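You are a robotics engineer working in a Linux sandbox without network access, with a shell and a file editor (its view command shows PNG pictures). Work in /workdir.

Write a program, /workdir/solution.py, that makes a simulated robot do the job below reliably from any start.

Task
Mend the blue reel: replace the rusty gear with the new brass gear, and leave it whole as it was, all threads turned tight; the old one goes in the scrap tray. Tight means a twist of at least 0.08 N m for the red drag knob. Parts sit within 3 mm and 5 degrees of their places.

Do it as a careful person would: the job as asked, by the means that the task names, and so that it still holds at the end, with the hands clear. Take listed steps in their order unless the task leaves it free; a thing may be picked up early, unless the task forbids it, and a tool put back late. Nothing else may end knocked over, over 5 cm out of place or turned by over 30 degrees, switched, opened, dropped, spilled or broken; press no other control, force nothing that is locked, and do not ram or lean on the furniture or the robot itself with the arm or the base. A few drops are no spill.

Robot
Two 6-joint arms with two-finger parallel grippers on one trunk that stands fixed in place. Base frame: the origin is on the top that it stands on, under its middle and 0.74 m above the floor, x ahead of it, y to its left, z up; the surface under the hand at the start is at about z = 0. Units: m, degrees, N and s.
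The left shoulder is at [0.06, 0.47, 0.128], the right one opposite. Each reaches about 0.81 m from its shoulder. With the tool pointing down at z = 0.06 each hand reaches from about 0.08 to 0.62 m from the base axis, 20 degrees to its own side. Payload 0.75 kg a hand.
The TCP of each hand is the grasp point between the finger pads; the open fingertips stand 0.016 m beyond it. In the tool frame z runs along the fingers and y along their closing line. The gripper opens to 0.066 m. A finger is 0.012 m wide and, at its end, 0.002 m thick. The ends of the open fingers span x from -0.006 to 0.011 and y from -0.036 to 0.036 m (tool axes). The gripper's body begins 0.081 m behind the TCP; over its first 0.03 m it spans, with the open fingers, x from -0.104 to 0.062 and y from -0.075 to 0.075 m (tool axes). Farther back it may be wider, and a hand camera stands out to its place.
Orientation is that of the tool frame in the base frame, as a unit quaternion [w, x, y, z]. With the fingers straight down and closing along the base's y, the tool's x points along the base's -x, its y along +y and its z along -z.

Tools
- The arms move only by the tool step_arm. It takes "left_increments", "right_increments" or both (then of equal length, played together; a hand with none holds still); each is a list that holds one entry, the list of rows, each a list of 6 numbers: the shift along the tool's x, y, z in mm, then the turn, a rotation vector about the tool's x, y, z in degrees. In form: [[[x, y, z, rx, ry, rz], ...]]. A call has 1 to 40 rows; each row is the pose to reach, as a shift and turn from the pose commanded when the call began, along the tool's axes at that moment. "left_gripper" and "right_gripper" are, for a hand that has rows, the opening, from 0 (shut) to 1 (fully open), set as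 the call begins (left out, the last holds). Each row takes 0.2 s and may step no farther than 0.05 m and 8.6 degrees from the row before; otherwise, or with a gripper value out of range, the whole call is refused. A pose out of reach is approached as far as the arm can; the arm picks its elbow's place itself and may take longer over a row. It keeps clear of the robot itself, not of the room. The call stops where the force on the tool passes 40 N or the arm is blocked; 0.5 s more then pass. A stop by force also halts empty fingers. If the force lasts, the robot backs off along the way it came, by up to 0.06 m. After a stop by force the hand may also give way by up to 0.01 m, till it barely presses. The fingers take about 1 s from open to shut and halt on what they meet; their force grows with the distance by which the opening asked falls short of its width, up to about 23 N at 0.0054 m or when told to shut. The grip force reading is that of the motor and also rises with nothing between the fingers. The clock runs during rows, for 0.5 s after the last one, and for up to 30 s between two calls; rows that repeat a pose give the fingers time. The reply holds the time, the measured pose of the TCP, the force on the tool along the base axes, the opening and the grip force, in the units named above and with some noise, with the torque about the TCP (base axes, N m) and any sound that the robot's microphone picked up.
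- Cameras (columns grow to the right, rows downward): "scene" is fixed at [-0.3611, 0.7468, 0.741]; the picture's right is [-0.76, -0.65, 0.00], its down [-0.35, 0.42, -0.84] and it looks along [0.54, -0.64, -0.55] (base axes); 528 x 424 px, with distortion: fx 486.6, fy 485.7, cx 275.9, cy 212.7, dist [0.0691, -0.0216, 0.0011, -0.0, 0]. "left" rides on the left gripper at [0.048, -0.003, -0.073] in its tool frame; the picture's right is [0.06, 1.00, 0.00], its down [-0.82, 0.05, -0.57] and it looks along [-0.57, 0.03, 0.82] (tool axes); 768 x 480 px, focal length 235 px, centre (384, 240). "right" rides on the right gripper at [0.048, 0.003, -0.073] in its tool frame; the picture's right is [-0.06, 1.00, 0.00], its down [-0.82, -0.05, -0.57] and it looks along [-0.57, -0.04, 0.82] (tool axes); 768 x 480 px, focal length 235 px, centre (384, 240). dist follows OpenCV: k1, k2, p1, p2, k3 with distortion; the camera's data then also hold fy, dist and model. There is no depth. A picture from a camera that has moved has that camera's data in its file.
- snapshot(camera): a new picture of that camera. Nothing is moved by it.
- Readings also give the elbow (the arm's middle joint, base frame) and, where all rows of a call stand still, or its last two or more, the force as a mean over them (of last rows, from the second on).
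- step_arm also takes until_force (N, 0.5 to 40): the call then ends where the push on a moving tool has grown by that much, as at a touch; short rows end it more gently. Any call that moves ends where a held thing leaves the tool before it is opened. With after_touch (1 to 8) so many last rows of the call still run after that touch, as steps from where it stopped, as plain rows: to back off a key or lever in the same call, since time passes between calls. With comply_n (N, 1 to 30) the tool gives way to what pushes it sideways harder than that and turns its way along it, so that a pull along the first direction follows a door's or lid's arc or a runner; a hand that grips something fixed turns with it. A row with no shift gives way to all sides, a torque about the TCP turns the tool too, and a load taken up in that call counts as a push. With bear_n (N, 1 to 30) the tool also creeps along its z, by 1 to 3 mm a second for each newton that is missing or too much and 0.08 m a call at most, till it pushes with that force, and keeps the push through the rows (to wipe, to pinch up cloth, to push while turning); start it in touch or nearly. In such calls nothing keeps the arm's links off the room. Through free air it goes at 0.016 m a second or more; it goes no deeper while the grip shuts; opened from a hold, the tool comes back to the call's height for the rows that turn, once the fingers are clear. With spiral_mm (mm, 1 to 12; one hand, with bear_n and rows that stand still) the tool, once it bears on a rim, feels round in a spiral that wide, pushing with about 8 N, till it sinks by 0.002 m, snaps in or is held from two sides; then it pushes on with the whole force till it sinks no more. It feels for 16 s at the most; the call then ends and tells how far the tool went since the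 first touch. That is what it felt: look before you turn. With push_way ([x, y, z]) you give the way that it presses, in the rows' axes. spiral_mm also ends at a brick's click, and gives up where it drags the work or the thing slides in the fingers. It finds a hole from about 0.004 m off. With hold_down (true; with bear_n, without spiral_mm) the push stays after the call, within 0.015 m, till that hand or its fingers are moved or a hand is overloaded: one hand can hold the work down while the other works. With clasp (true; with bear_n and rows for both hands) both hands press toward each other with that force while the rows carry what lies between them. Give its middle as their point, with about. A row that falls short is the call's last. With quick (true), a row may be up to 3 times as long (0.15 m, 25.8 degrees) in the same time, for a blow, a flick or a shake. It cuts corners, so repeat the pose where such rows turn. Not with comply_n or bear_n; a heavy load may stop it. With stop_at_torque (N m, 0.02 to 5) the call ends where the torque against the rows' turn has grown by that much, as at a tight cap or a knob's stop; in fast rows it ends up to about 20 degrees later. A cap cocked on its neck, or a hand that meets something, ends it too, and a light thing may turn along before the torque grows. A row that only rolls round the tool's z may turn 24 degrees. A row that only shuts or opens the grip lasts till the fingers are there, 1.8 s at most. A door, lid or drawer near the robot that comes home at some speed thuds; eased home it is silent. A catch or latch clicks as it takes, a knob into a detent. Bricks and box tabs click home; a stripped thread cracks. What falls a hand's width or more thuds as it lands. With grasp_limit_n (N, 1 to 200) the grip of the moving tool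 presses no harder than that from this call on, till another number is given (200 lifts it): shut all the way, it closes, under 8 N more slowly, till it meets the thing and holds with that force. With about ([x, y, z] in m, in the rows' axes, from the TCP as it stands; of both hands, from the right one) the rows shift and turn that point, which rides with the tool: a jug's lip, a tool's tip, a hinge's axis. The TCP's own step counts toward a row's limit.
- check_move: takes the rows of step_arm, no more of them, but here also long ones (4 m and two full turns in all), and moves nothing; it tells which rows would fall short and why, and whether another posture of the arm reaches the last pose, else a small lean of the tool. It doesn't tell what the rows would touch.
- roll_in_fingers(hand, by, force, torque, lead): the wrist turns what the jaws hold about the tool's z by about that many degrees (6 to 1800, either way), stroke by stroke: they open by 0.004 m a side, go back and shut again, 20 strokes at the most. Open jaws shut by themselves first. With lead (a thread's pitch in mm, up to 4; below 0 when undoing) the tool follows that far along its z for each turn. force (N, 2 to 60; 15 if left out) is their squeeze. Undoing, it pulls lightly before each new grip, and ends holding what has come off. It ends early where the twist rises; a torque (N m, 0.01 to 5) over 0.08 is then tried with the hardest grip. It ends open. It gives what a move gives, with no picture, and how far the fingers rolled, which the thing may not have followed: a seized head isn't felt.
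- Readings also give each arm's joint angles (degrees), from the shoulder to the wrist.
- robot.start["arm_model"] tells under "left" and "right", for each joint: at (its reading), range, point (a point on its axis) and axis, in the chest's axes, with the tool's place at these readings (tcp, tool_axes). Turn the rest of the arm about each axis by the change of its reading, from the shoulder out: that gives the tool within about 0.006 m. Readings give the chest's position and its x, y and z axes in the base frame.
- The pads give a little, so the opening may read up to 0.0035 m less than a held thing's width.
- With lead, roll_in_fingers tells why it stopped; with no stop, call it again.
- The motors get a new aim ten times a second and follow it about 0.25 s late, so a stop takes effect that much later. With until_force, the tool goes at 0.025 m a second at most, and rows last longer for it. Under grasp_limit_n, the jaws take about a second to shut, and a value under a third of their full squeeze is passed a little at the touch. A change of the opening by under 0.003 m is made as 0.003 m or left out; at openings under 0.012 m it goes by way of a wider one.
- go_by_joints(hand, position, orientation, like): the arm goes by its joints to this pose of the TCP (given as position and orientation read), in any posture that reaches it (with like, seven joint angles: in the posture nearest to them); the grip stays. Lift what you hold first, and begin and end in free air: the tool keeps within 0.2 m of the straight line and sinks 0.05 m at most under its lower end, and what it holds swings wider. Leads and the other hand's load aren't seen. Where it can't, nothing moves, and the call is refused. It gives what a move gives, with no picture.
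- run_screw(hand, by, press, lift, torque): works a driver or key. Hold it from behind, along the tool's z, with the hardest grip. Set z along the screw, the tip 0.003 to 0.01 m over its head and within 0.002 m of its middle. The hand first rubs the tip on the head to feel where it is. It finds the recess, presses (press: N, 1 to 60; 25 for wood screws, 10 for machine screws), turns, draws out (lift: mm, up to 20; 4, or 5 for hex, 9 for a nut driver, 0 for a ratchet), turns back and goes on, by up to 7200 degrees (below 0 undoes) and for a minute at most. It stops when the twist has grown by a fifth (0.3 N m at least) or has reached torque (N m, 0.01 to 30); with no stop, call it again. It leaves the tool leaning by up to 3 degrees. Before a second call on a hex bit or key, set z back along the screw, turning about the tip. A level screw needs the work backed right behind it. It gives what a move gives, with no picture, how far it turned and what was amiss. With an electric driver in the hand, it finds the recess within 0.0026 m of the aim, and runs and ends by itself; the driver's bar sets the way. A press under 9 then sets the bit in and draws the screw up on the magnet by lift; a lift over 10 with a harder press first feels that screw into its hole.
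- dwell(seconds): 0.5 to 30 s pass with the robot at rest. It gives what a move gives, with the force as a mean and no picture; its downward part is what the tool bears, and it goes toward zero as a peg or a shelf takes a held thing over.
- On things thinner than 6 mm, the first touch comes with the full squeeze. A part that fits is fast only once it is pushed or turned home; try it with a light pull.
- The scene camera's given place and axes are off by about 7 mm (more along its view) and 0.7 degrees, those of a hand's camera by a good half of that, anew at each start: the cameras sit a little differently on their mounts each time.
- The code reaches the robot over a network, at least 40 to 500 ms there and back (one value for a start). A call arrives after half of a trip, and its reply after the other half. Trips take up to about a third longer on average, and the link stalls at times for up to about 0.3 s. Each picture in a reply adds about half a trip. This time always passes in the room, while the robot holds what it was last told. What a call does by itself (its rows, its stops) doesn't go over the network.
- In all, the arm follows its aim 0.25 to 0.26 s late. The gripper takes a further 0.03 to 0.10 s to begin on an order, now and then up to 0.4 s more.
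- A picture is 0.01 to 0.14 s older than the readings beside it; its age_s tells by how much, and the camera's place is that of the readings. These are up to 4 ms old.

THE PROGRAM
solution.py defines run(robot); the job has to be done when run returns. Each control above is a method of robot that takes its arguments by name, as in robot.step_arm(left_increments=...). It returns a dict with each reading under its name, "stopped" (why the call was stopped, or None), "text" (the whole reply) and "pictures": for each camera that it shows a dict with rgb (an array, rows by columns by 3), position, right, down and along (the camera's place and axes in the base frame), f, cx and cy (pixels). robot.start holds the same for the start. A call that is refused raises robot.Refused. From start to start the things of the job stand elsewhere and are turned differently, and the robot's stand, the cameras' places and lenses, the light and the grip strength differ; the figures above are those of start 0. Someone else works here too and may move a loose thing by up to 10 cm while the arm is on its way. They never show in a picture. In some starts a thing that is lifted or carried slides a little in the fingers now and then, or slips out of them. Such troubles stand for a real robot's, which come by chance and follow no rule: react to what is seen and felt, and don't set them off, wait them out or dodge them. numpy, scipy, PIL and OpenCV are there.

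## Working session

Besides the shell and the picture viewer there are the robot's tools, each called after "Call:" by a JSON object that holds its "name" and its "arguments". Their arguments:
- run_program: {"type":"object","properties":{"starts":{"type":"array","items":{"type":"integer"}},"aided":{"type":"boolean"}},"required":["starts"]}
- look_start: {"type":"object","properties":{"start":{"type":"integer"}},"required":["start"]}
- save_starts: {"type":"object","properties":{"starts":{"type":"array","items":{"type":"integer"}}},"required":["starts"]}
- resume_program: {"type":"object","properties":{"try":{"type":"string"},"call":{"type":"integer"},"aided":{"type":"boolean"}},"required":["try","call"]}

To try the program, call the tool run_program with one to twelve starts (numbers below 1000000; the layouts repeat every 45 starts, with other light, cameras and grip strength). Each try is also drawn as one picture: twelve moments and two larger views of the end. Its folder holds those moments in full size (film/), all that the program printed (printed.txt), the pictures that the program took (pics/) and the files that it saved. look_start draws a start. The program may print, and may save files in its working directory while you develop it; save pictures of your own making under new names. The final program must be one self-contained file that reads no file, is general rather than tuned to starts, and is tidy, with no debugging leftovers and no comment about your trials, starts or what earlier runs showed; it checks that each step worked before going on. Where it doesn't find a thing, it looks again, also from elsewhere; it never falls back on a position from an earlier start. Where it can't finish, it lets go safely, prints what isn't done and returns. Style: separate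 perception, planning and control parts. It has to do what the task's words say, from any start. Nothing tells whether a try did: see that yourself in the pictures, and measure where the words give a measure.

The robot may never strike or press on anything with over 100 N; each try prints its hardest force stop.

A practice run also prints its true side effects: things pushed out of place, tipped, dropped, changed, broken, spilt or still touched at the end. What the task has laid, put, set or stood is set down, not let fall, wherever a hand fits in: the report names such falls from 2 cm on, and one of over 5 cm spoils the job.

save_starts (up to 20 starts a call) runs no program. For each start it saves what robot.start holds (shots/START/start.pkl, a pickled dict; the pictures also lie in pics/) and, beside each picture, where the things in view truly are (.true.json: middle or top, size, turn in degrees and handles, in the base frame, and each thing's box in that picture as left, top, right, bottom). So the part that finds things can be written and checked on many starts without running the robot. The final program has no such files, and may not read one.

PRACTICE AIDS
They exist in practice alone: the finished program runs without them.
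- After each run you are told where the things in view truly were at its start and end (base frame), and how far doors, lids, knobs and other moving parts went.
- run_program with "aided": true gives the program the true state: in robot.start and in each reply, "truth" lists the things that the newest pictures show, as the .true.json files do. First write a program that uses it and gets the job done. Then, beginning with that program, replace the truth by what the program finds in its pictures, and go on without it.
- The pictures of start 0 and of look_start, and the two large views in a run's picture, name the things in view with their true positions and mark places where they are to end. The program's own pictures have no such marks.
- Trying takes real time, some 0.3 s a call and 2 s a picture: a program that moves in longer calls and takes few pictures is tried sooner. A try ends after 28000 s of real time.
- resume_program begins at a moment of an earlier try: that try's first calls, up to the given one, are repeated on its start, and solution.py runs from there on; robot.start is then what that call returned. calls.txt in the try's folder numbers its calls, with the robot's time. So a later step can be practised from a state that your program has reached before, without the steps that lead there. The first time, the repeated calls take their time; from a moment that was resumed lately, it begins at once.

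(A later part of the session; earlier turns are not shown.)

```bash
cd /workdir && ls && wc -l src/*.py && cat src/f_worker.py
```

```text
__pycache__
after.py
ba0.py
ba1.py
dev.py
lib0.py
old
pics
runs
shots
solution.py
src
start0
tmp
tracer.py
  147 src/a_geometry.py
  258 src/b_views.py
  191 src/c_parts.py
  115 src/c_table.py
  104 src/d_plan.py
  274 src/e_hand.py
  392 src/f_worker.py
  109 src/g_job.py
 1590 total
# =============================================================================
# Control: what one hand can do with the parts
# =============================================================================

# Viewpoints over each half of the bench: x, y, z, lean, spin and sway.
SURVEY = {'right': [(0.21, -0.36, 0.29, -20, 0, 0), (0.13, -0.30, 0.28, -10, 55, 10), (0.22, -0.22, 0.29, 22, 0, 0),
                    (0.28, -0.28, 0.30, 0, -75, -10), (0.27, -0.15, 0.31, 10, -70, 8), (0.12, -0.18, 0.27, -5, 60, -8)],
          'left': [(0.24, 0.37, 0.27, -20, 0, 0), (0.11, 0.28, 0.26, -25, 0, 8), (0.14, 0.17, 0.26, 10, -55, 10),
                   (0.29, 0.25, 0.27, 0, 65, -10), (0.30, 0.14, 0.30, 15, 55, 0), (0.28, 0.06, 0.30, 25, -30, -8),
                   (0.22, 0.10, 0.28, 15, -70, 0)]}
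# Viewpoints round the knob: back toward the shoulder, up, lean and spin.
ROUND_KNOB = {'right': [(0.0, 0.075, 0, 75), (0.03, 0.06, 20, 0), (0.0, 0.075, -8, -75), (0.0, 0.05, 0, 0)],
              'left': [(0.03, 0.075, 25, 60), (0.03, 0.075, 25, -60), (0.01, 0.075, 30, -20), (0.02, 0.055, 22, 0)]}
REST = {'right': (0.22, -0.36, 0.29), 'left': (0.24, 0.36, 0.28)}
BENCH_MIDDLE = np.array([0.18, 0.0, 0.0])
KNOB_HEIGHT = 0.16          # of the knob's foot over the bench, on the whole reel
STROKE = 165                # how far the wrist rolls to either side
STROKE_LEAD = 0.9 * MM      # how far the knob travels in one stroke
TIGHT_TWIST = 0.2           # N m as read, well over the 0.08 asked for with the wrist's friction on top
DIP_PATTERN = [(0, 0), (1.8, 0), (-1.8, 0), (0, 1.8), (0, -1.8), (2, 2), (-2, -2), (2, -2), (-2, 2), (3.6, 0), (-3.6, 0)]


@dataclass
class Place:
    """Where a part lies on the bench."""
    foot: np.ndarray
    heading: float = None   # that of the hand, if it has set the part down there


class Worker:
    """One hand with what it has seen. Each hand measures for itself, as the arms' errors differ."""

    def __init__(self, robot, side):
        self.hand = Hand(robot, side)
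        self.bench = self.points = None
        self.tip = None         # the shaft's tip
        self.reel = None        # the reel as last seen, till it is touched again
        self.lean = 0           # how far the fingers must lean to work at the reel
        self.places = {}        # the parts that lie on the bench
        self.lost = {}          # where missing parts last were
        self.shunned = []       # places that turned out to be of no use
        self.load = None        # the part that the fingers carry freely
        self.held = None        # its pose in the tool frame
        self.held_lean = 0

    # ---- looking

    def look_from(self, pose, height=Hand.TRAVEL_HEIGHT):
        self.hand.travel(pose, height, gap=Hand.FULL_GAP)
        return self.hand.look()

    def look_round(self, shift=(0, 0, 0)):
        hand = self.hand
        return [self.look_from(hand.over(np.add(viewpoint[:3], shift), *viewpoint[3:])) for viewpoint in SURVEY[hand.side]]

    def survey(self, other=None):
        """Calibrate the arm, map the bench and find the reel; the other hand's points help with the map."""
        hand, views = self.hand, []
        for shift in ((0, 0, 0), (-0.02, 0.02, 0.02), (0.01, -0.02, 0.03)):
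            views += self.look_round(shift)
            points = calibrate(hand.model, views)
            knob, score = search_outlines(KNOB.outlines, views, BENCH_MIDDLE + KNOB_HEIGHT * UP, 0.25, 3)
            if len(points) >= 20 and score > KNOB.good_fit:
                break
        else:
            raise Trouble(f'the {hand.side} camera does not find the reel')
        back = -turn('z', hand.bearing(knob))[:, 0]
        near = [self.look_from(hand.over(knob + way * back + up * UP, lean, spin), 0.2)
                for way, up, lean, spin in ROUND_KNOB[hand.side]]
        self.points = calibrate(hand.model, views + near)
        knob, score = fit_outlines(KNOB.outlines, near, upright(knob), 0.012, 0.004)
        if score < KNOB.good_fit:
            raise Trouble(f'the {hand.side} camera does not make out the drag knob')
        self.tip = knob[:3, 3] + KNOB.seat * UP
        self.lean = next(lean for lean in (0, 22, 28, 34)
                         if lean == 34 or hand.can_reach(hand.over(self.tip + 0.07 * UP, lean - 2)))
        borrowed = np.zeros((0, 3)) if other is None else other.points[other.points[:, 2] > 0.015] + self.tip - other.tip
        self.bench = Bench(views + near, np.r_[self.points, borrowed])

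    def view_reel(self, height):
        """Three views of the shaft from between the open fingers, which stand this high over its tip."""
        hand = self.hand
        pose = raised(hand.over(self.tip, self.lean) @ upright([0, 0, -0.015]), height) @ pose_of([0, 0, 0, 0, 0, -45])
        at_reel = np.linalg.norm((hand.position - self.tip)[:2]) < 0.02
        views = [self.look_from(pose, pose[2, 3] if at_reel else Hand.TRAVEL_HEIGHT)]
        for angle in (90, -45):
            hand.roll_by(angle)
            views.append(hand.look())
        return views

    def see_reel(self):
        """The reel as it is now. It lies loose in its cradle, so it is measured anew after each touch."""
        for height, radius in ((0.02, 0.008), (0.03, 0.025), (0.02, 0.008), (0.08, 0.11), (0.02, 0.012)):
            if self.reel is None:
                reel = read_reel(self.view_reel(height), self.tip, radius)
                if reel:
                    self.tip, self.reel = reel.tip, reel if height < 0.025 else None
        if self.reel is None:
            raise Trouble(f'the {self.hand.side} camera does not make out the reel')
        return self.reel

    def room(self, freed=()):
        """The room over the bench, with the parts that lie there."""
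        room = Room(self.bench)
        room.update(freed, [(place.foot, part.radius + 0.002, part.height) for part, place in self.places.items()]
                    + [(foot, 0.012, 0.012) for foot in self.shunned])
        return room

    def spot(self, part, views, centre, radius):
        """Note the part's place if the views show it on the bench near a point."""
        foot, score = search_outlines(part.outlines, views, np.r_[centre[:2], self.bench.level], radius, 2, self.shunned)
        if score > part.good_fit:
            self.places[part] = Place(foot)
        return part in self.places

    def spot_anywhere(self, part, views):
        return self.spot(part, views, (BENCH_MIDDLE + REST[self.hand.side]) / 2, 0.35)

    def search(self, part):
        """Look for a part round its last place first, then everywhere; returns whether it was found."""
        hand = self.hand
        if part in self.lost:
            centre = self.lost.pop(part)
            views = [self.look_from(hand.over(np.r_[centre[:2], 0.23], 0, spin)) for spin in (70, 0, -70)]
            self.bench.add(views)
            if self.spot(part, views, centre, 0.13):
                return True
        views = self.look_round()
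        self.bench.add(views)
        return self.spot_anywhere(part, views)

    def examine(self, part, place, grasp, room):
        """The pose of a part on the bench, measured from close above a grasp."""
        poses = choose_viewpoints(self.hand, room, grasp)
        views = [self.look_from(poses[0])]
        for pose in poses[1:]:
            self.hand.move(pose)
            views.append(self.hand.look())
        pose, score = fit_outlines(part.outlines, views, upright(place.foot), 0.012, 0.003 * (place.heading is None))
        if part is BRASS_GEAR:
            leaning, score = fit_outlines(part.outlines, views, pose, 0.003, 0.002, 8)
            pose = leaning if tilt_of(leaning) > 6 else pose
        if score < part.good_fit:
            self.shunned.append(place.foot)
            raise Trouble(f'the {part.name} is not where it was')
        return pose

    def see_held(self):
        """Measure where the load sits between the fingers; returns the camera's place in the tool frame."""
        view = self.hand.look()
        pose, score = fit_outlines(self.load.outlines, [view], self.hand.pose @ self.held, 0.007)
        if score < 0.7 * self.load.good_fit:
            raise Trouble(f'the {self.load.name} does not sit in the fingers as it should')
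        self.held = inv(self.hand.pose) @ pose
        return apply(inv(self.hand.pose), view.position)

    def find_tray(self):
        """The middle of the tray's floor as it stands now, seen past the load."""
        hand, bench = self.hand, self.bench
        tray, _ = bench.find_tray(bench.sights, BENCH_MIDDLE, 0.4, self.tip)
        for spin, reach in ((0, 0.12), (0, 0.12), (70, 0.25), (-70, 0.25), (0, 0.25)):
            beyond = turn('z', hand.bearing(tray) - spin) @ [0.03, 0, 0]
            hand.travel(hand.over(np.r_[(tray + beyond)[:2], 0.24], 5, spin), 0.24)
            view = hand.look()
            edge = apply(hand.pose, PAD + [self.load.radius + 0.006, 0, 0.008])
            found, score = bench.find_tray([(view, bench.label_beyond(view, edge))], tray, reach, self.tip)
            if score > bench.GOOD_TRAY_FIT:
                if np.linalg.norm(found - tray) < 0.02:
                    return found
                tray = found
        raise Trouble('the scrap tray is not to be seen')

    # ---- taking

    def holds(self, part):
        return abs(self.hand.gap - (2 * part.radius - 1.3 * MM)) < 2.5 * MM

    def check_grip(self, part):
        if not self.holds(part):
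            raise Trouble(f'the fingers do not hold the {part.name}')

    def grip(self, part, foot, heading, lean, tolerance):
        hand = self.hand
        hand.reach(grasp_pose(part, upright(foot), heading, lean), tolerance, gap=part.opening)
        hand.set_gap(0, relax=True)
        self.check_grip(part)
        self.held, self.held_lean = inv(hand.pose) @ upright(foot), lean

    def take_from_bench(self, part):
        """Pick a part up; returns whether it is held so that it can go onto the shaft."""
        hand, place = self.hand, self.places.pop(part)
        self.lost[part] = place.foot
        room = self.room([(place.foot, part.radius + 0.01, part.height + 0.02)])
        if place.heading is None:
            grasp, lean = choose_grasp(hand, room, part, upright(place.foot), (self.lean, 0, -15, 22))
            if grasp is None:
                self.shunned.append(place.foot)
                raise Trouble(f'the {hand.side} hand cannot reach the {part.name}')
        else:
            grasp, lean = grasp_pose(part, upright(place.foot), place.heading, self.lean), self.lean
        pose = self.examine(part, place, grasp, room)
        foot = apply(pose, part.hold * UP) - part.hold * UP
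        hand.move(raised(grasp_pose(part, upright(foot), heading_of(grasp), lean), 0.03), gap=part.opening)
        self.grip(part, foot, heading_of(grasp), lean, 2.2 * MM)
        self.load = part
        hand.move(raised(hand.pose, HOVER))
        self.check_grip(part)
        return lean == self.lean and tilt_of(pose) == 0

    def take_from_shaft(self, part):
        """Draw the uppermost part off the shaft."""
        hand, reel = self.hand, self.see_reel()
        foot = (reel.tip if part is SPOOL else reel.axis) + (reel.lift - part.seat) * UP
        self.reel, self.lost[part] = None, self.tip
        self.grip(part, foot, hand.bearing(self.tip), self.lean, 1.6 * MM)
        gripped = hand.pose
        if part is KNOB:
            hand.move(raised(gripped, 0.01), pace=0.005)
            if spool_is_lifted(hand.look(), self.tip, hand.position[2] - gripped[2, 3]):
                hand.move(gripped, pace=0.005)
                raise Trouble('the drag knob is still on its thread')
        hand.move(raised(gripped, self.tip[2] + 0.018 - foot[2]), pace=0.009)
        self.check_grip(part)
        self.load = part

    # ---- putting

    def holding(self, point, target, rotation):
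        """The tool pose with this rotation that brings a point of the held part to the target."""
        return make_pose(rotation, target - rotation @ apply(self.held, point))

    def let_go(self, spare):
        """Open the fingers by so much."""
        self.hand.set_gap(self.hand.gap + spare, relax=True)
        self.load = None

    def set_down(self, foot, heading):
        """Lower the load until it is borne, and let go; returns its foot."""
        hand, part = self.hand, self.load
        down = self.holding(np.zeros(3), foot, grasp_pose(part, np.eye(4), heading, self.held_lean)[:3, :3])
        self.lost[part] = (foot + hand.position) / 2
        hand.travel(raised(down, HOVER))
        self.lost[part] = foot
        self.check_grip(part)
        hand.move(raised(down, 0.012))
        hand.move(raised(down, -0.004), pace=0.005)
        reached = apply(hand.pose, self.held[:3, 3])
        if reached[2] > foot[2] + 0.012:
            self.shunned.append(foot)
            raise Trouble(f'something lies where the {part.name} should go')
        self.let_go(0.012)
        hand.move(raised(hand.pose, 0.025), pace=0.01)
        return np.r_[reached[:2], foot[2]]

    def put_aside(self):
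        part = self.load
        foot, heading = choose_place(self.hand, self.room(), self.bench, part, {self.held_lean, self.lean})
        self.places[part] = Place(self.set_down(foot, heading), heading)

    def put_in_tray(self):
        hand, part, tray = self.hand, self.load, self.find_tray()
        grasp, lean = choose_grasp(hand, self.room([(tray, 0.085, 0.12)]), part, upright(tray), (self.held_lean, -10, -20))
        if grasp is None:
            raise Trouble('the scrap tray is out of reach')
        self.held_lean = lean
        foot = self.set_down(tray, heading_of(grasp))
        view = self.look_from(raised(grasp, HOVER), HOVER)
        if fit_outlines(part.outlines, [view], upright(foot), 0.02)[1] < part.good_fit:
            raise Trouble(f'the {part.name} is not to be seen in the tray')

    def thread_on(self):
        """Find the shaft's tip with the load's bore and slip the bore over it."""
        hand, part = self.hand, self.load
        mouth = part.mouth * UP
        rotation = grasp_pose(part, np.eye(4), hand.bearing(self.tip), self.lean)[:3, :3]
        outward, sideways = turn('z', hand.bearing(self.tip))[:, :2].T
        self.lost[part] = (self.tip + hand.position) / 2
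        hand.travel(self.holding(np.zeros(3), self.tip + 0.018 * UP, rotation))
        self.reel, self.lost[part] = None, self.tip
        self.check_grip(part)
        camera = self.see_held()

        # Set down beside the bore first: that tells how high the part is held.
        carried, beside = apply(self.held, mouth), self.tip + 0.0045 * sideways
        hand.move(self.holding(mouth, beside + 0.008 * UP, rotation), pace=0.01)
        excess = hand.dip(carried, beside - 0.006 * UP) - self.tip[2] + 0.4 * MM
        if excess < -0.004:
            raise Trouble(f'the {part.name} does not meet the shaft')
        sight = hand.pose[:3, :3] @ (apply(self.held, part.height / 2 * UP) - camera)
        self.held = inv(hand.pose) @ upright(-sight * excess / sight[2]) @ hand.pose @ self.held
        carried = apply(self.held, mouth)

        for along, across in DIP_PATTERN:
            target = self.tip + (along * outward + across * sideways) * MM
            hand.move(raised(hand.pose, 0.011), self.holding(mouth, target + 0.007 * UP, rotation), pace=0.008)
            hand.line_up(carried, target)
            if hand.dip(carried, target - 0.007 * UP) < self.tip[2] - 0.0027:
                self.load = None
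                return
        raise Trouble(f'the {part.name} does not go onto the shaft')

    def slide_home(self, part):
        """Slide the held part down the shaft to its seat."""
        hand, seat = self.hand, self.tip[2] - part.seat
        for push in (0.002, 0.005, 0.009):
            hand.move(raised(hand.pose, seat - push - apply(hand.pose, self.held[:3, 3])[2]), pace=0.006)
            if apply(hand.pose, self.held[:3, 3])[2] < seat + 0.002:
                return
        raise Trouble(f'the {part.name} sticks on the shaft')

    def leave_reel(self):
        """Let go of what is on the shaft and rise clear of it."""
        self.let_go(0.014)
        self.hand.move(raised(self.hand.pose, max(self.tip[2] + 0.035 - self.hand.position[2], 0.005)), pace=0.014)

    def put_on_shaft(self):
        part = self.load
        self.thread_on()
        if part is not KNOB:
            self.slide_home(part)
        self.leave_reel()

    # ---- the drag knob

    def take_knob(self, lift, angle):
        """Grip the knob, which stands so far over its seat, with the wrist on its axis and rolled to an angle."""
        hand = self.hand
        hand.set_gap(2 * KNOB.radius + 0.012)
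        hand.roll_to(angle)
        grasp = pointing_down(self.tip + (lift - KNOB.seat + KNOB.hold + PAD[2]) * UP, heading_of(hand.pose))
        miss = difference(hand.pose, grasp)[:3]
        amiss = np.linalg.norm(miss[:2]) > 1.9 or abs(miss[2]) > 1.7
        if amiss:
            hand.move(raised(grasp, 0.012), pace=0.008)
            hand.reach(grasp, 1.4 * MM)
        hand.set_gap(0, relax=amiss)
        self.reel = None
        self.check_grip(KNOB)

    def unscrew_knob(self, least_strokes):
        """Turn the knob until it has risen to the end of its thread."""
        thread = 6 * MM
        for _ in range(3):
            lift = self.see_reel().lift
            for stroke in range(max(int((thread - lift) / STROKE_LEAD) + 2, least_strokes)):
                self.take_knob(min(lift + stroke * STROKE_LEAD, thread), STROKE)
                self.hand.roll_to(-STROKE)
            self.leave_reel()
            if self.see_reel().lift > thread - MM:
                return
        raise Trouble('the drag knob does not come loose')

    def run_knob_down(self):
        """Screw the knob on, slowly toward the end, until its twist rises."""
        lift = self.see_reel().lift
        for _ in range(int(lift / STROKE_LEAD) + 3):
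            self.take_knob(max(lift, 0), -STROKE)
            if self.hand.roll_to(STROKE, step=23.5 if lift > 2.5 * MM else 6, stop_at_torque=0.12):
                break
            lift -= STROKE_LEAD
        self.leave_reel()

    def tighten_knob(self):
        """Turn the knob by small steps until it is tight; returns whether it became so."""
        self.take_knob(self.see_reel().lift, -30)
        tight = False
        for _ in range(40):
            self.hand.roll_by(1.3)
            tight = self.hand.twist > TIGHT_TWIST
            if tight:
                break
        self.hand.set_gap(2 * KNOB.radius + 0.004)
        self.leave_reel()
        return tight

    # ---- after a step

    def recover(self):
        """Get back to empty fingers in free air: a load is set aside, a part on the shaft is left there."""
        self.reel = None
        if self.load and self.holds(self.load):
            self.hand.rise()
            self.put_aside()
        else:
            self.let_go(0.014 if self.hand.gap > 0.002 else 0)
        self.hand.rise()

    def rest(self):
        self.reel = None
        self.hand.travel(self.hand.over(REST[self.hand.side], -10), gap=None if self.load else Hand.FULL_GAP)
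```

```bash
cd /workdir && cat src/e_hand.py src/g_job.py
```

```text
# =============================================================================
# Control: one arm with its gripper and camera
# =============================================================================

WAIST, SHOULDER, ELBOW, FOREARM, WRIST, ROLL = range(6)


def eased(count):
    """Parts of a way, one for each row, that start and end gently."""
    parts = np.arange(1, count + 1) / count
    return parts - 0.7 * np.sin(2 * np.pi * parts) / (2 * np.pi)


class Hand:
    """Moves an arm to true poses, making up for the friction of its joints."""

    FULL_GAP = 0.066
    TRAVEL_HEIGHT = 0.25

    def __init__(self, robot, side):
        self.robot, self.side = robot, side
        self.chain = Chain(robot.start, side)
        self.mirror = np.sign(self.chain.axes[WAIST, 2])
        self.model = ArmModel(self.chain)
        self.note(robot.start)
        self.aim = self.chain.pose(self.joints)     # the pose last commanded, in the motors' terms
        self.aim_known = False

    def note(self, reply):
        w, x, y, z = reply[self.side + '_orientation']
        read = make_pose(Rotation.from_quat([x, y, z, w]).as_matrix(), reply[self.side + '_position'])
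        self.joints = self.chain.refine(np.array(reply[self.side + '_joint angles'])[self.chain.moving], read)
        self.gap = reply[self.side + '_finger_gap']
        self.reply = reply

    @property
    def pose(self):
        return self.model.tool(self.joints)

    @property
    def position(self):
        return self.pose[:3, 3]

    @property
    def twist(self):
        """The torque (N m) with which the tool turns clockwise, as seen from above."""
        return -np.array(self.reply[self.side + '_ft_torque']) @ self.pose[:3, 2]

    def look(self):
        picture = self.robot.snapshot(camera=self.side)['pictures'][self.side]
        return View(picture, self.joints).correct(self.model)

    # ---- kinematics

    def bearing(self, point):
        """The heading at which the wrist stands straight over this point."""
        offset = np.asarray(point)[:2] - self.chain.shoulder[:2]
        return np.degrees(np.arctan2(offset[1], offset[0]))

    def over(self, position, lean=0.0, spin=0.0, sway=0.0):
        """The pose at this position with the fingers leaning away from the shoulder, then spun about themselves."""
        return pointing_down(position, self.bearing(position), -lean, sway) @ pose_of([0, 0, 0, 0, 0, spin])

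    def solve(self, pose):
        """The joint angles of the usual posture for a pose, or None."""
        bearing = self.bearing(pose[:3, 3])
        spin = (bearing - heading_of(pose) + 180) % 360 - 180
        joints = self.model.joints_for(pose, np.array([self.mirror * bearing, 10, 90, 0, 75, self.mirror * spin]))
        if joints is None or (np.minimum(joints - self.chain.limits[:, 0], self.chain.limits[:, 1] - joints) < 3).any():
            return None
        return joints if abs(joints[FOREARM]) < 70 and joints[ELBOW] > 25 else None

    def can_reach(self, pose):
        return self.solve(pose) is not None

    def can_go_to(self, pose):
        """Whether the pose is in reach and the way there keeps clear of the robot itself."""
        if not self.can_reach(pose):
            return False
        try:
            rows = self.rows_for([self.aim_for(joints) for joints in self.route(pose)[::-3][::-1]])
            return 'fall short' not in self.robot.check_move(**{self.side + '_increments': [rows]})['text']
        except (Trouble, self.robot.Refused):
            return False

    def can_go_down_to(self, grasp):
        """Whether a grasp can be made from above, with some room to spare toward the shoulder."""
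        nearer = upright(turn('z', self.bearing(grasp[:3, 3])) @ [-0.008, 0, 0]) @ grasp
        return self.can_reach(grasp) and self.can_reach(raised(grasp, HOVER)) and self.can_go_to(nearer)

    def solve_leaning(self, pose):
        """Joint angles for a pose, with the fingers leaning more or less if it cannot be reached as it is."""
        across = turn('z', self.bearing(pose[:3, 3]))[:, 1]
        for lean in (0, 8, -8, 16, -16, 24, -24, 32, -32, 42, -42, 55):
            joints = self.solve(displaced(pose, np.r_[0, 0, 0, across * lean]))
            if joints is not None:
                return joints
        raise Trouble(f'the {self.side} hand cannot reach {pose[:3, 3].round(3)}')

    def line(self, start, end, pace, guess):
        """Joint angles along a straight line; pace is the mean way a row."""
        step, path = difference(end, start), [guess]
        for part in eased(int(np.ceil(max(np.linalg.norm(step[:3]) * MM / pace, np.linalg.norm(step[3:]) / 4.5))) + 1):
            path.append(self.model.joints_for(displaced(start, step * part), path[-1]))
            if path[-1] is None:
                raise Trouble(f'the {self.side} hand cannot go straight to {end[:3, 3].round(3)}')
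        return path[1:]

    def sweep(self, waypoints):
        """Joint angles that pass evenly from one waypoint to the next."""
        places = np.array([self.chain.pose(joints)[:3, 3] for joints in waypoints])
        rows = np.maximum(np.linalg.norm(np.diff(places, axis=0), axis=1) / 0.027,
                          np.abs(np.diff(waypoints, axis=0)).max(1) / 5.5)
        marks = np.r_[0, np.cumsum(rows + 1e-6)]
        at = eased(int(np.ceil(marks[-1])) + 1) * marks[-1]
        return list(np.transpose([np.interp(at, marks, angles) for angles in np.transpose(waypoints)]))

    def column(self, pose, height):
        """Joint angles at steps straight over a pose, up to a height."""
        rise = height - pose[2, 3]
        count = int(np.ceil(rise / 0.04)) if rise > 2 * MM else 0
        return [self.solve_leaning(raised(pose, rise * step / count)) for step in range(1, count + 1)]

    def route(self, pose, height=TRAVEL_HEIGHT):
        """Joint angles that go up, across at a height that clears everything, and down to a pose."""
        up = [self.joints] + self.column(self.pose, height)
        down = self.column(pose, height)[::-1] + [self.solve_leaning(pose)]
        return [joints for leg in (up, [up[-1], down[0]], down) if len(leg) > 1 for joints in self.sweep(leg)]

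    def arc_to(self, carried, target, free):
        """The joint angles that bring a point riding with the tool onto the target, by the free joints alone."""
        joints = self.joints.copy()
        for _ in range(4):
            pose, jacobian = self.chain.pose_and_jacobian(joints + self.model.offsets)
            point = apply(pose, carried)
            slopes = jacobian[:3] + np.radians(np.cross(jacobian[3:].T, point - pose[:3, 3])).T / MM
            joints[free] += np.linalg.lstsq(slopes[:, free], (target - point) / MM, rcond=None)[0]
        return joints

    # ---- commands

    def aim_for(self, joints, way=0.0):
        """The aim that leaves the joints at these angles; way is +1, -1 or 0 as each rises, sinks or rests."""
        lever = np.radians(np.linalg.norm((self.chain.pose(joints)[:3, 3] - self.chain.shoulder)[:2])) / MM
        rising = np.array([-0.18, 0.105 * lever - 0.62, -0.13, -0.18, -0.22, -0.20])
        sinking = np.array([0.16, 0.27 * lever + 0.30, 0.82, 0.17, 0.25, 0.22])
        return self.chain.pose(joints - (rising + sinking) / 2 - way * (rising - sinking) / 2)

    def anchor(self):
        """Command a whole pose in free air, so that later rows count from a known one."""
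        aim = self.aim_for(self.joints)
        x, y, z, w = Rotation.from_matrix(aim[:3, :3]).as_quat()
        try:
            self.note(self.robot.go_by_joints(hand=self.side, position=aim[:3, 3].tolist(), orientation=[w, x, y, z],
                                              like=self.reply[self.side + '_joint angles']))
        except self.robot.Refused:
            return
        self.aim, self.aim_known = aim, True

    def rows_for(self, aims):
        """The aims as rows, whose turns go on counting beyond half a turn."""
        rows = [np.zeros(6)]
        for aim in aims:
            row = step_of(inv(self.aim) @ aim)
            other_way = np.r_[row[:3], row[3:] - 360 * unit(row[3:] + 1e-9)]
            rows.append(min(row, other_way, key=lambda option: np.linalg.norm(option - rows[-1])))
        return [row.tolist() for row in rows[1:]]

    def send(self, aims, gap=None, **options):
        """Play the aims as rows, split as the robot demands; returns whether a stop that was asked for came."""
        rows, last = [], self.aim
        for aim in aims:
            step = step_of(inv(last) @ aim)
            longest_turn = 23.6 if np.abs(step[:5]).max() < 1e-6 else 8.4
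            parts = int(np.ceil(max(np.linalg.norm(step[:3]) / 48, np.linalg.norm(step[3:]) / longest_turn, 1)))
            rows += [last @ pose_of(step * part / parts) for part in range(1, parts + 1)]
            last = aim
        if gap is not None:
            options[self.side + '_gripper'] = float(np.clip(gap / self.FULL_GAP, 0, 1))
        for first in range(0, len(rows), 40):
            batch = rows[first:first + 40]
            options[self.side + '_increments'] = [[step_of(inv(self.aim) @ aim).tolist() for aim in batch]]
            try:
                self.note(self.robot.step_arm(**options))
            except self.robot.Refused as refusal:
                raise Trouble(f'a move of the {self.side} arm was refused: {refusal}') from refusal
            self.aim = batch[-1]
            if self.reply['stopped']:
                self.aim, self.aim_known = self.aim_for(self.joints), False
                if 'stop_at_torque' in options and 'torque' in self.reply['stopped']:
                    return True
                raise Trouble(f"the {self.side} arm was stopped: {self.reply['stopped']}")
        return False

    def play(self, path, **options):
        """Follow joint angles, leading each moving joint by its lag; a joint with next to no way rests."""
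        aims, reached, way = [], self.joints, np.zeros(6)
        for joints in path:
            moving = (np.abs(joints - reached) > 0.08) | ((joints - reached) * way > 0)
            way = np.where(moving, np.sign(joints - reached), way)
            reached = np.where(moving, joints, reached)
            aims.append(self.aim_for(reached, way))
        self.send(aims, **options)

    def move(self, *poses, pace=0.022, **options):
        """Go through the poses in straight lines."""
        path, start = [], self.pose
        for pose in poses:
            path += self.line(start, pose, pace, path[-1] if path else self.joints)
            start = pose
        self.play(path, **options)

    def rise(self, height=TRAVEL_HEIGHT, **options):
        waypoints = self.column(self.pose, height)
        if waypoints:
            self.play(self.sweep([self.joints] + waypoints), **options)

    def travel(self, pose, height=TRAVEL_HEIGHT, **options):
        """Go by the route to a pose in free air."""
        if not self.aim_known:
            self.rise(height)
            self.anchor()
        route = self.route(pose, height)
        self.play(route, **options)
        if np.linalg.norm(self.model.tool(route[-1])[:3, 3] - self.position) > 4 * MM:
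            self.anchor()

    def reach(self, pose, tolerance, **options):
        """Come down to a pose; after a miss, come down again with the miss allowed for."""
        goal = pose
        self.move(goal, pace=0.012, **options)
        for _ in range(3):
            miss = difference(pose, self.pose)[:3]
            if np.linalg.norm(miss) * MM < tolerance:
                return
            if np.linalg.norm(miss) > 6:
                raise Trouble(f'something is in the way of the {self.side} hand')
            goal = displaced(goal, np.r_[0.8 * miss, 0, 0, 0])
            self.move(raised(goal, 0.014), goal, pace=0.007)

    def set_gap(self, gap, relax=False):
        """Open or shut the fingers while the arm rests; with relax it stops pressing and creeping."""
        self.send([self.aim_for(self.joints) if relax else self.aim] * 3, gap=gap)

    def roll_by(self, angle, step=23.5, **options):
        """Turn the wrist alone, clockwise as seen from above; returns whether a stop that was asked for came."""
        angles = np.linspace(0, angle, int(np.ceil(abs(angle) / step)) + 2)[1:]
        return self.send([self.aim @ pose_of([0, 0, 0, 0, 0, a]) for a in angles], **options)

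    def roll_to(self, angle, **options):
        return self.roll_by(angle - self.mirror * self.joints[ROLL], **options)

    def line_up(self, carried, target, tolerance=0.45 * MM):
        """Set waist and wrist so that the shoulder alone lowers a carried point onto the target.

        Joints stick and then jump, so each setting is made with a run-up and is checked by the readings."""
        run_up, lever = np.array([0.9, 0, 0, 0, -1.6, 0]), np.array([7.5, 0, 0, 0, 3.7, 0]) * MM
        trim = np.zeros(6)
        for attempt in range(8):
            wanted = self.arc_to(carried, target, [WAIST, SHOULDER, WRIST])
            amiss = np.abs((self.joints - wanted) * lever) > tolerance * (1 + 0.15 * max(attempt - 3, 0))
            if not amiss.any():
                return
            goal, way = np.where(amiss, wanted + trim, self.joints), np.sign(run_up) * amiss
            self.send([self.aim_for(goal - run_up * amiss, -way)] * 2
                      + [self.aim_for(goal - run_up * amiss * left, way) for left in (0.55, 0.2, 0.05, 0)])
            trim -= 0.6 * np.clip(self.joints - wanted, -0.5, 0.5) * amiss

    def dip(self, carried, target):
        """Lower a carried point toward the target by the shoulder alone; returns the height that it gets to."""
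        self.play(np.linspace(self.joints, self.arc_to(carried, target, [SHOULDER]), 6)[1:])
        return apply(self.pose, carried)[2]


# =============================================================================
# The job
# =============================================================================

OLD_PARTS = (RUSTY_GEAR, BEARING, SPOOL, KNOB)
NEW_PARTS = (BRASS_GEAR, BEARING, SPOOL, KNOB)


class Repair:
    """The stages of the job. Each looks how things stand, so it can be begun again after a trouble."""

    ATTEMPTS = 8

    def __init__(self, robot):
        self.right, self.left = Worker(robot, 'right'), Worker(robot, 'left')
        self.busy = self.left
        self.scrapped = False

    def use(self, worker):
        """Go on with this hand; the other one is parked first."""
        if worker is not self.busy:
            self.busy.rest()
            self.busy = worker
        return worker

    def finder(self, part):
        """The hand that knows or finds where the part lies."""
        for worker in sorted((self.right, self.left), key=lambda one: (part not in one.places, part not in one.lost)):
            if part in worker.places or self.use(worker).search(part):
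                return self.use(worker)
        for worker in (self.right, self.left):
            worker.shunned.clear()
        raise Trouble(f'the {part.name} is not to be seen')

    def survey(self):
        if self.right.bench is None:
            self.use(self.right).survey()
        self.use(self.left).survey(self.right)
        self.left.spot_anywhere(BRASS_GEAR, [view for view, _ in self.left.bench.sights])

    def strip_reel(self):
        right = self.use(self.right)
        while count := right.see_reel().count:
            part = OLD_PARTS[count - 1]
            if part is KNOB:
                right.unscrew_knob(2)
            right.take_from_shaft(part)
            if part is RUSTY_GEAR:
                right.put_in_tray()
                self.scrapped = True
            else:
                right.put_aside()

    def scrap_rusty_gear(self):
        if not self.scrapped:
            worker = self.finder(RUSTY_GEAR)
            worker.take_from_bench(RUSTY_GEAR)
            worker.put_in_tray()

    def build_reel(self):
        while (count := self.use(self.right).see_reel().count) < WHOLE:
            part = NEW_PARTS[count]
            worker = self.finder(part)
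            worker.see_reel()
            if not worker.take_from_bench(part):
                worker.put_aside()
                worker.take_from_bench(part)
            worker.put_on_shaft()

    def screw_knob_tight(self):
        right = self.use(self.right)
        right.run_knob_down()
        if right.see_reel().lift > 2 * MM:
            raise Trouble('the drag knob has not gone all the way down')
        if not right.tighten_knob():
            raise Trouble('the drag knob is not tight yet')
        if right.see_reel().count < WHOLE:
            raise Trouble('the drag knob is not on the reel')

    def persist(self, stage):
        """Do a stage, beginning it again after each trouble; returns whether it got done."""
        for attempt in range(self.ATTEMPTS):
            try:
                if attempt:
                    self.busy.recover()
                stage()
                return True
            except Trouble as trouble:
                print(f'Trouble: {trouble}.')
        return False

    def withdraw(self):
        """Leave the work with empty hands clear of everything."""
        if self.busy.load or self.busy.reel is None:
            self.busy.recover()
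        self.busy.rest()


def run(robot):
    repair = Repair(robot)
    stages = [('find the reel', repair.survey),
              ('take the reel apart', repair.strip_reel),
              ('put the rusty gear in the scrap tray', repair.scrap_rusty_gear),
              ('put the reel together with the brass gear', repair.build_reel),
              ('turn the drag knob tight', repair.screw_knob_tight)]
    while stages and repair.persist(stages[0][1]):
        stages.pop(0)
    repair.persist(repair.withdraw)
    print('Not done: ' + '; '.join(name for name, _ in stages) + '.' if stages else 'The reel is mended.')
```

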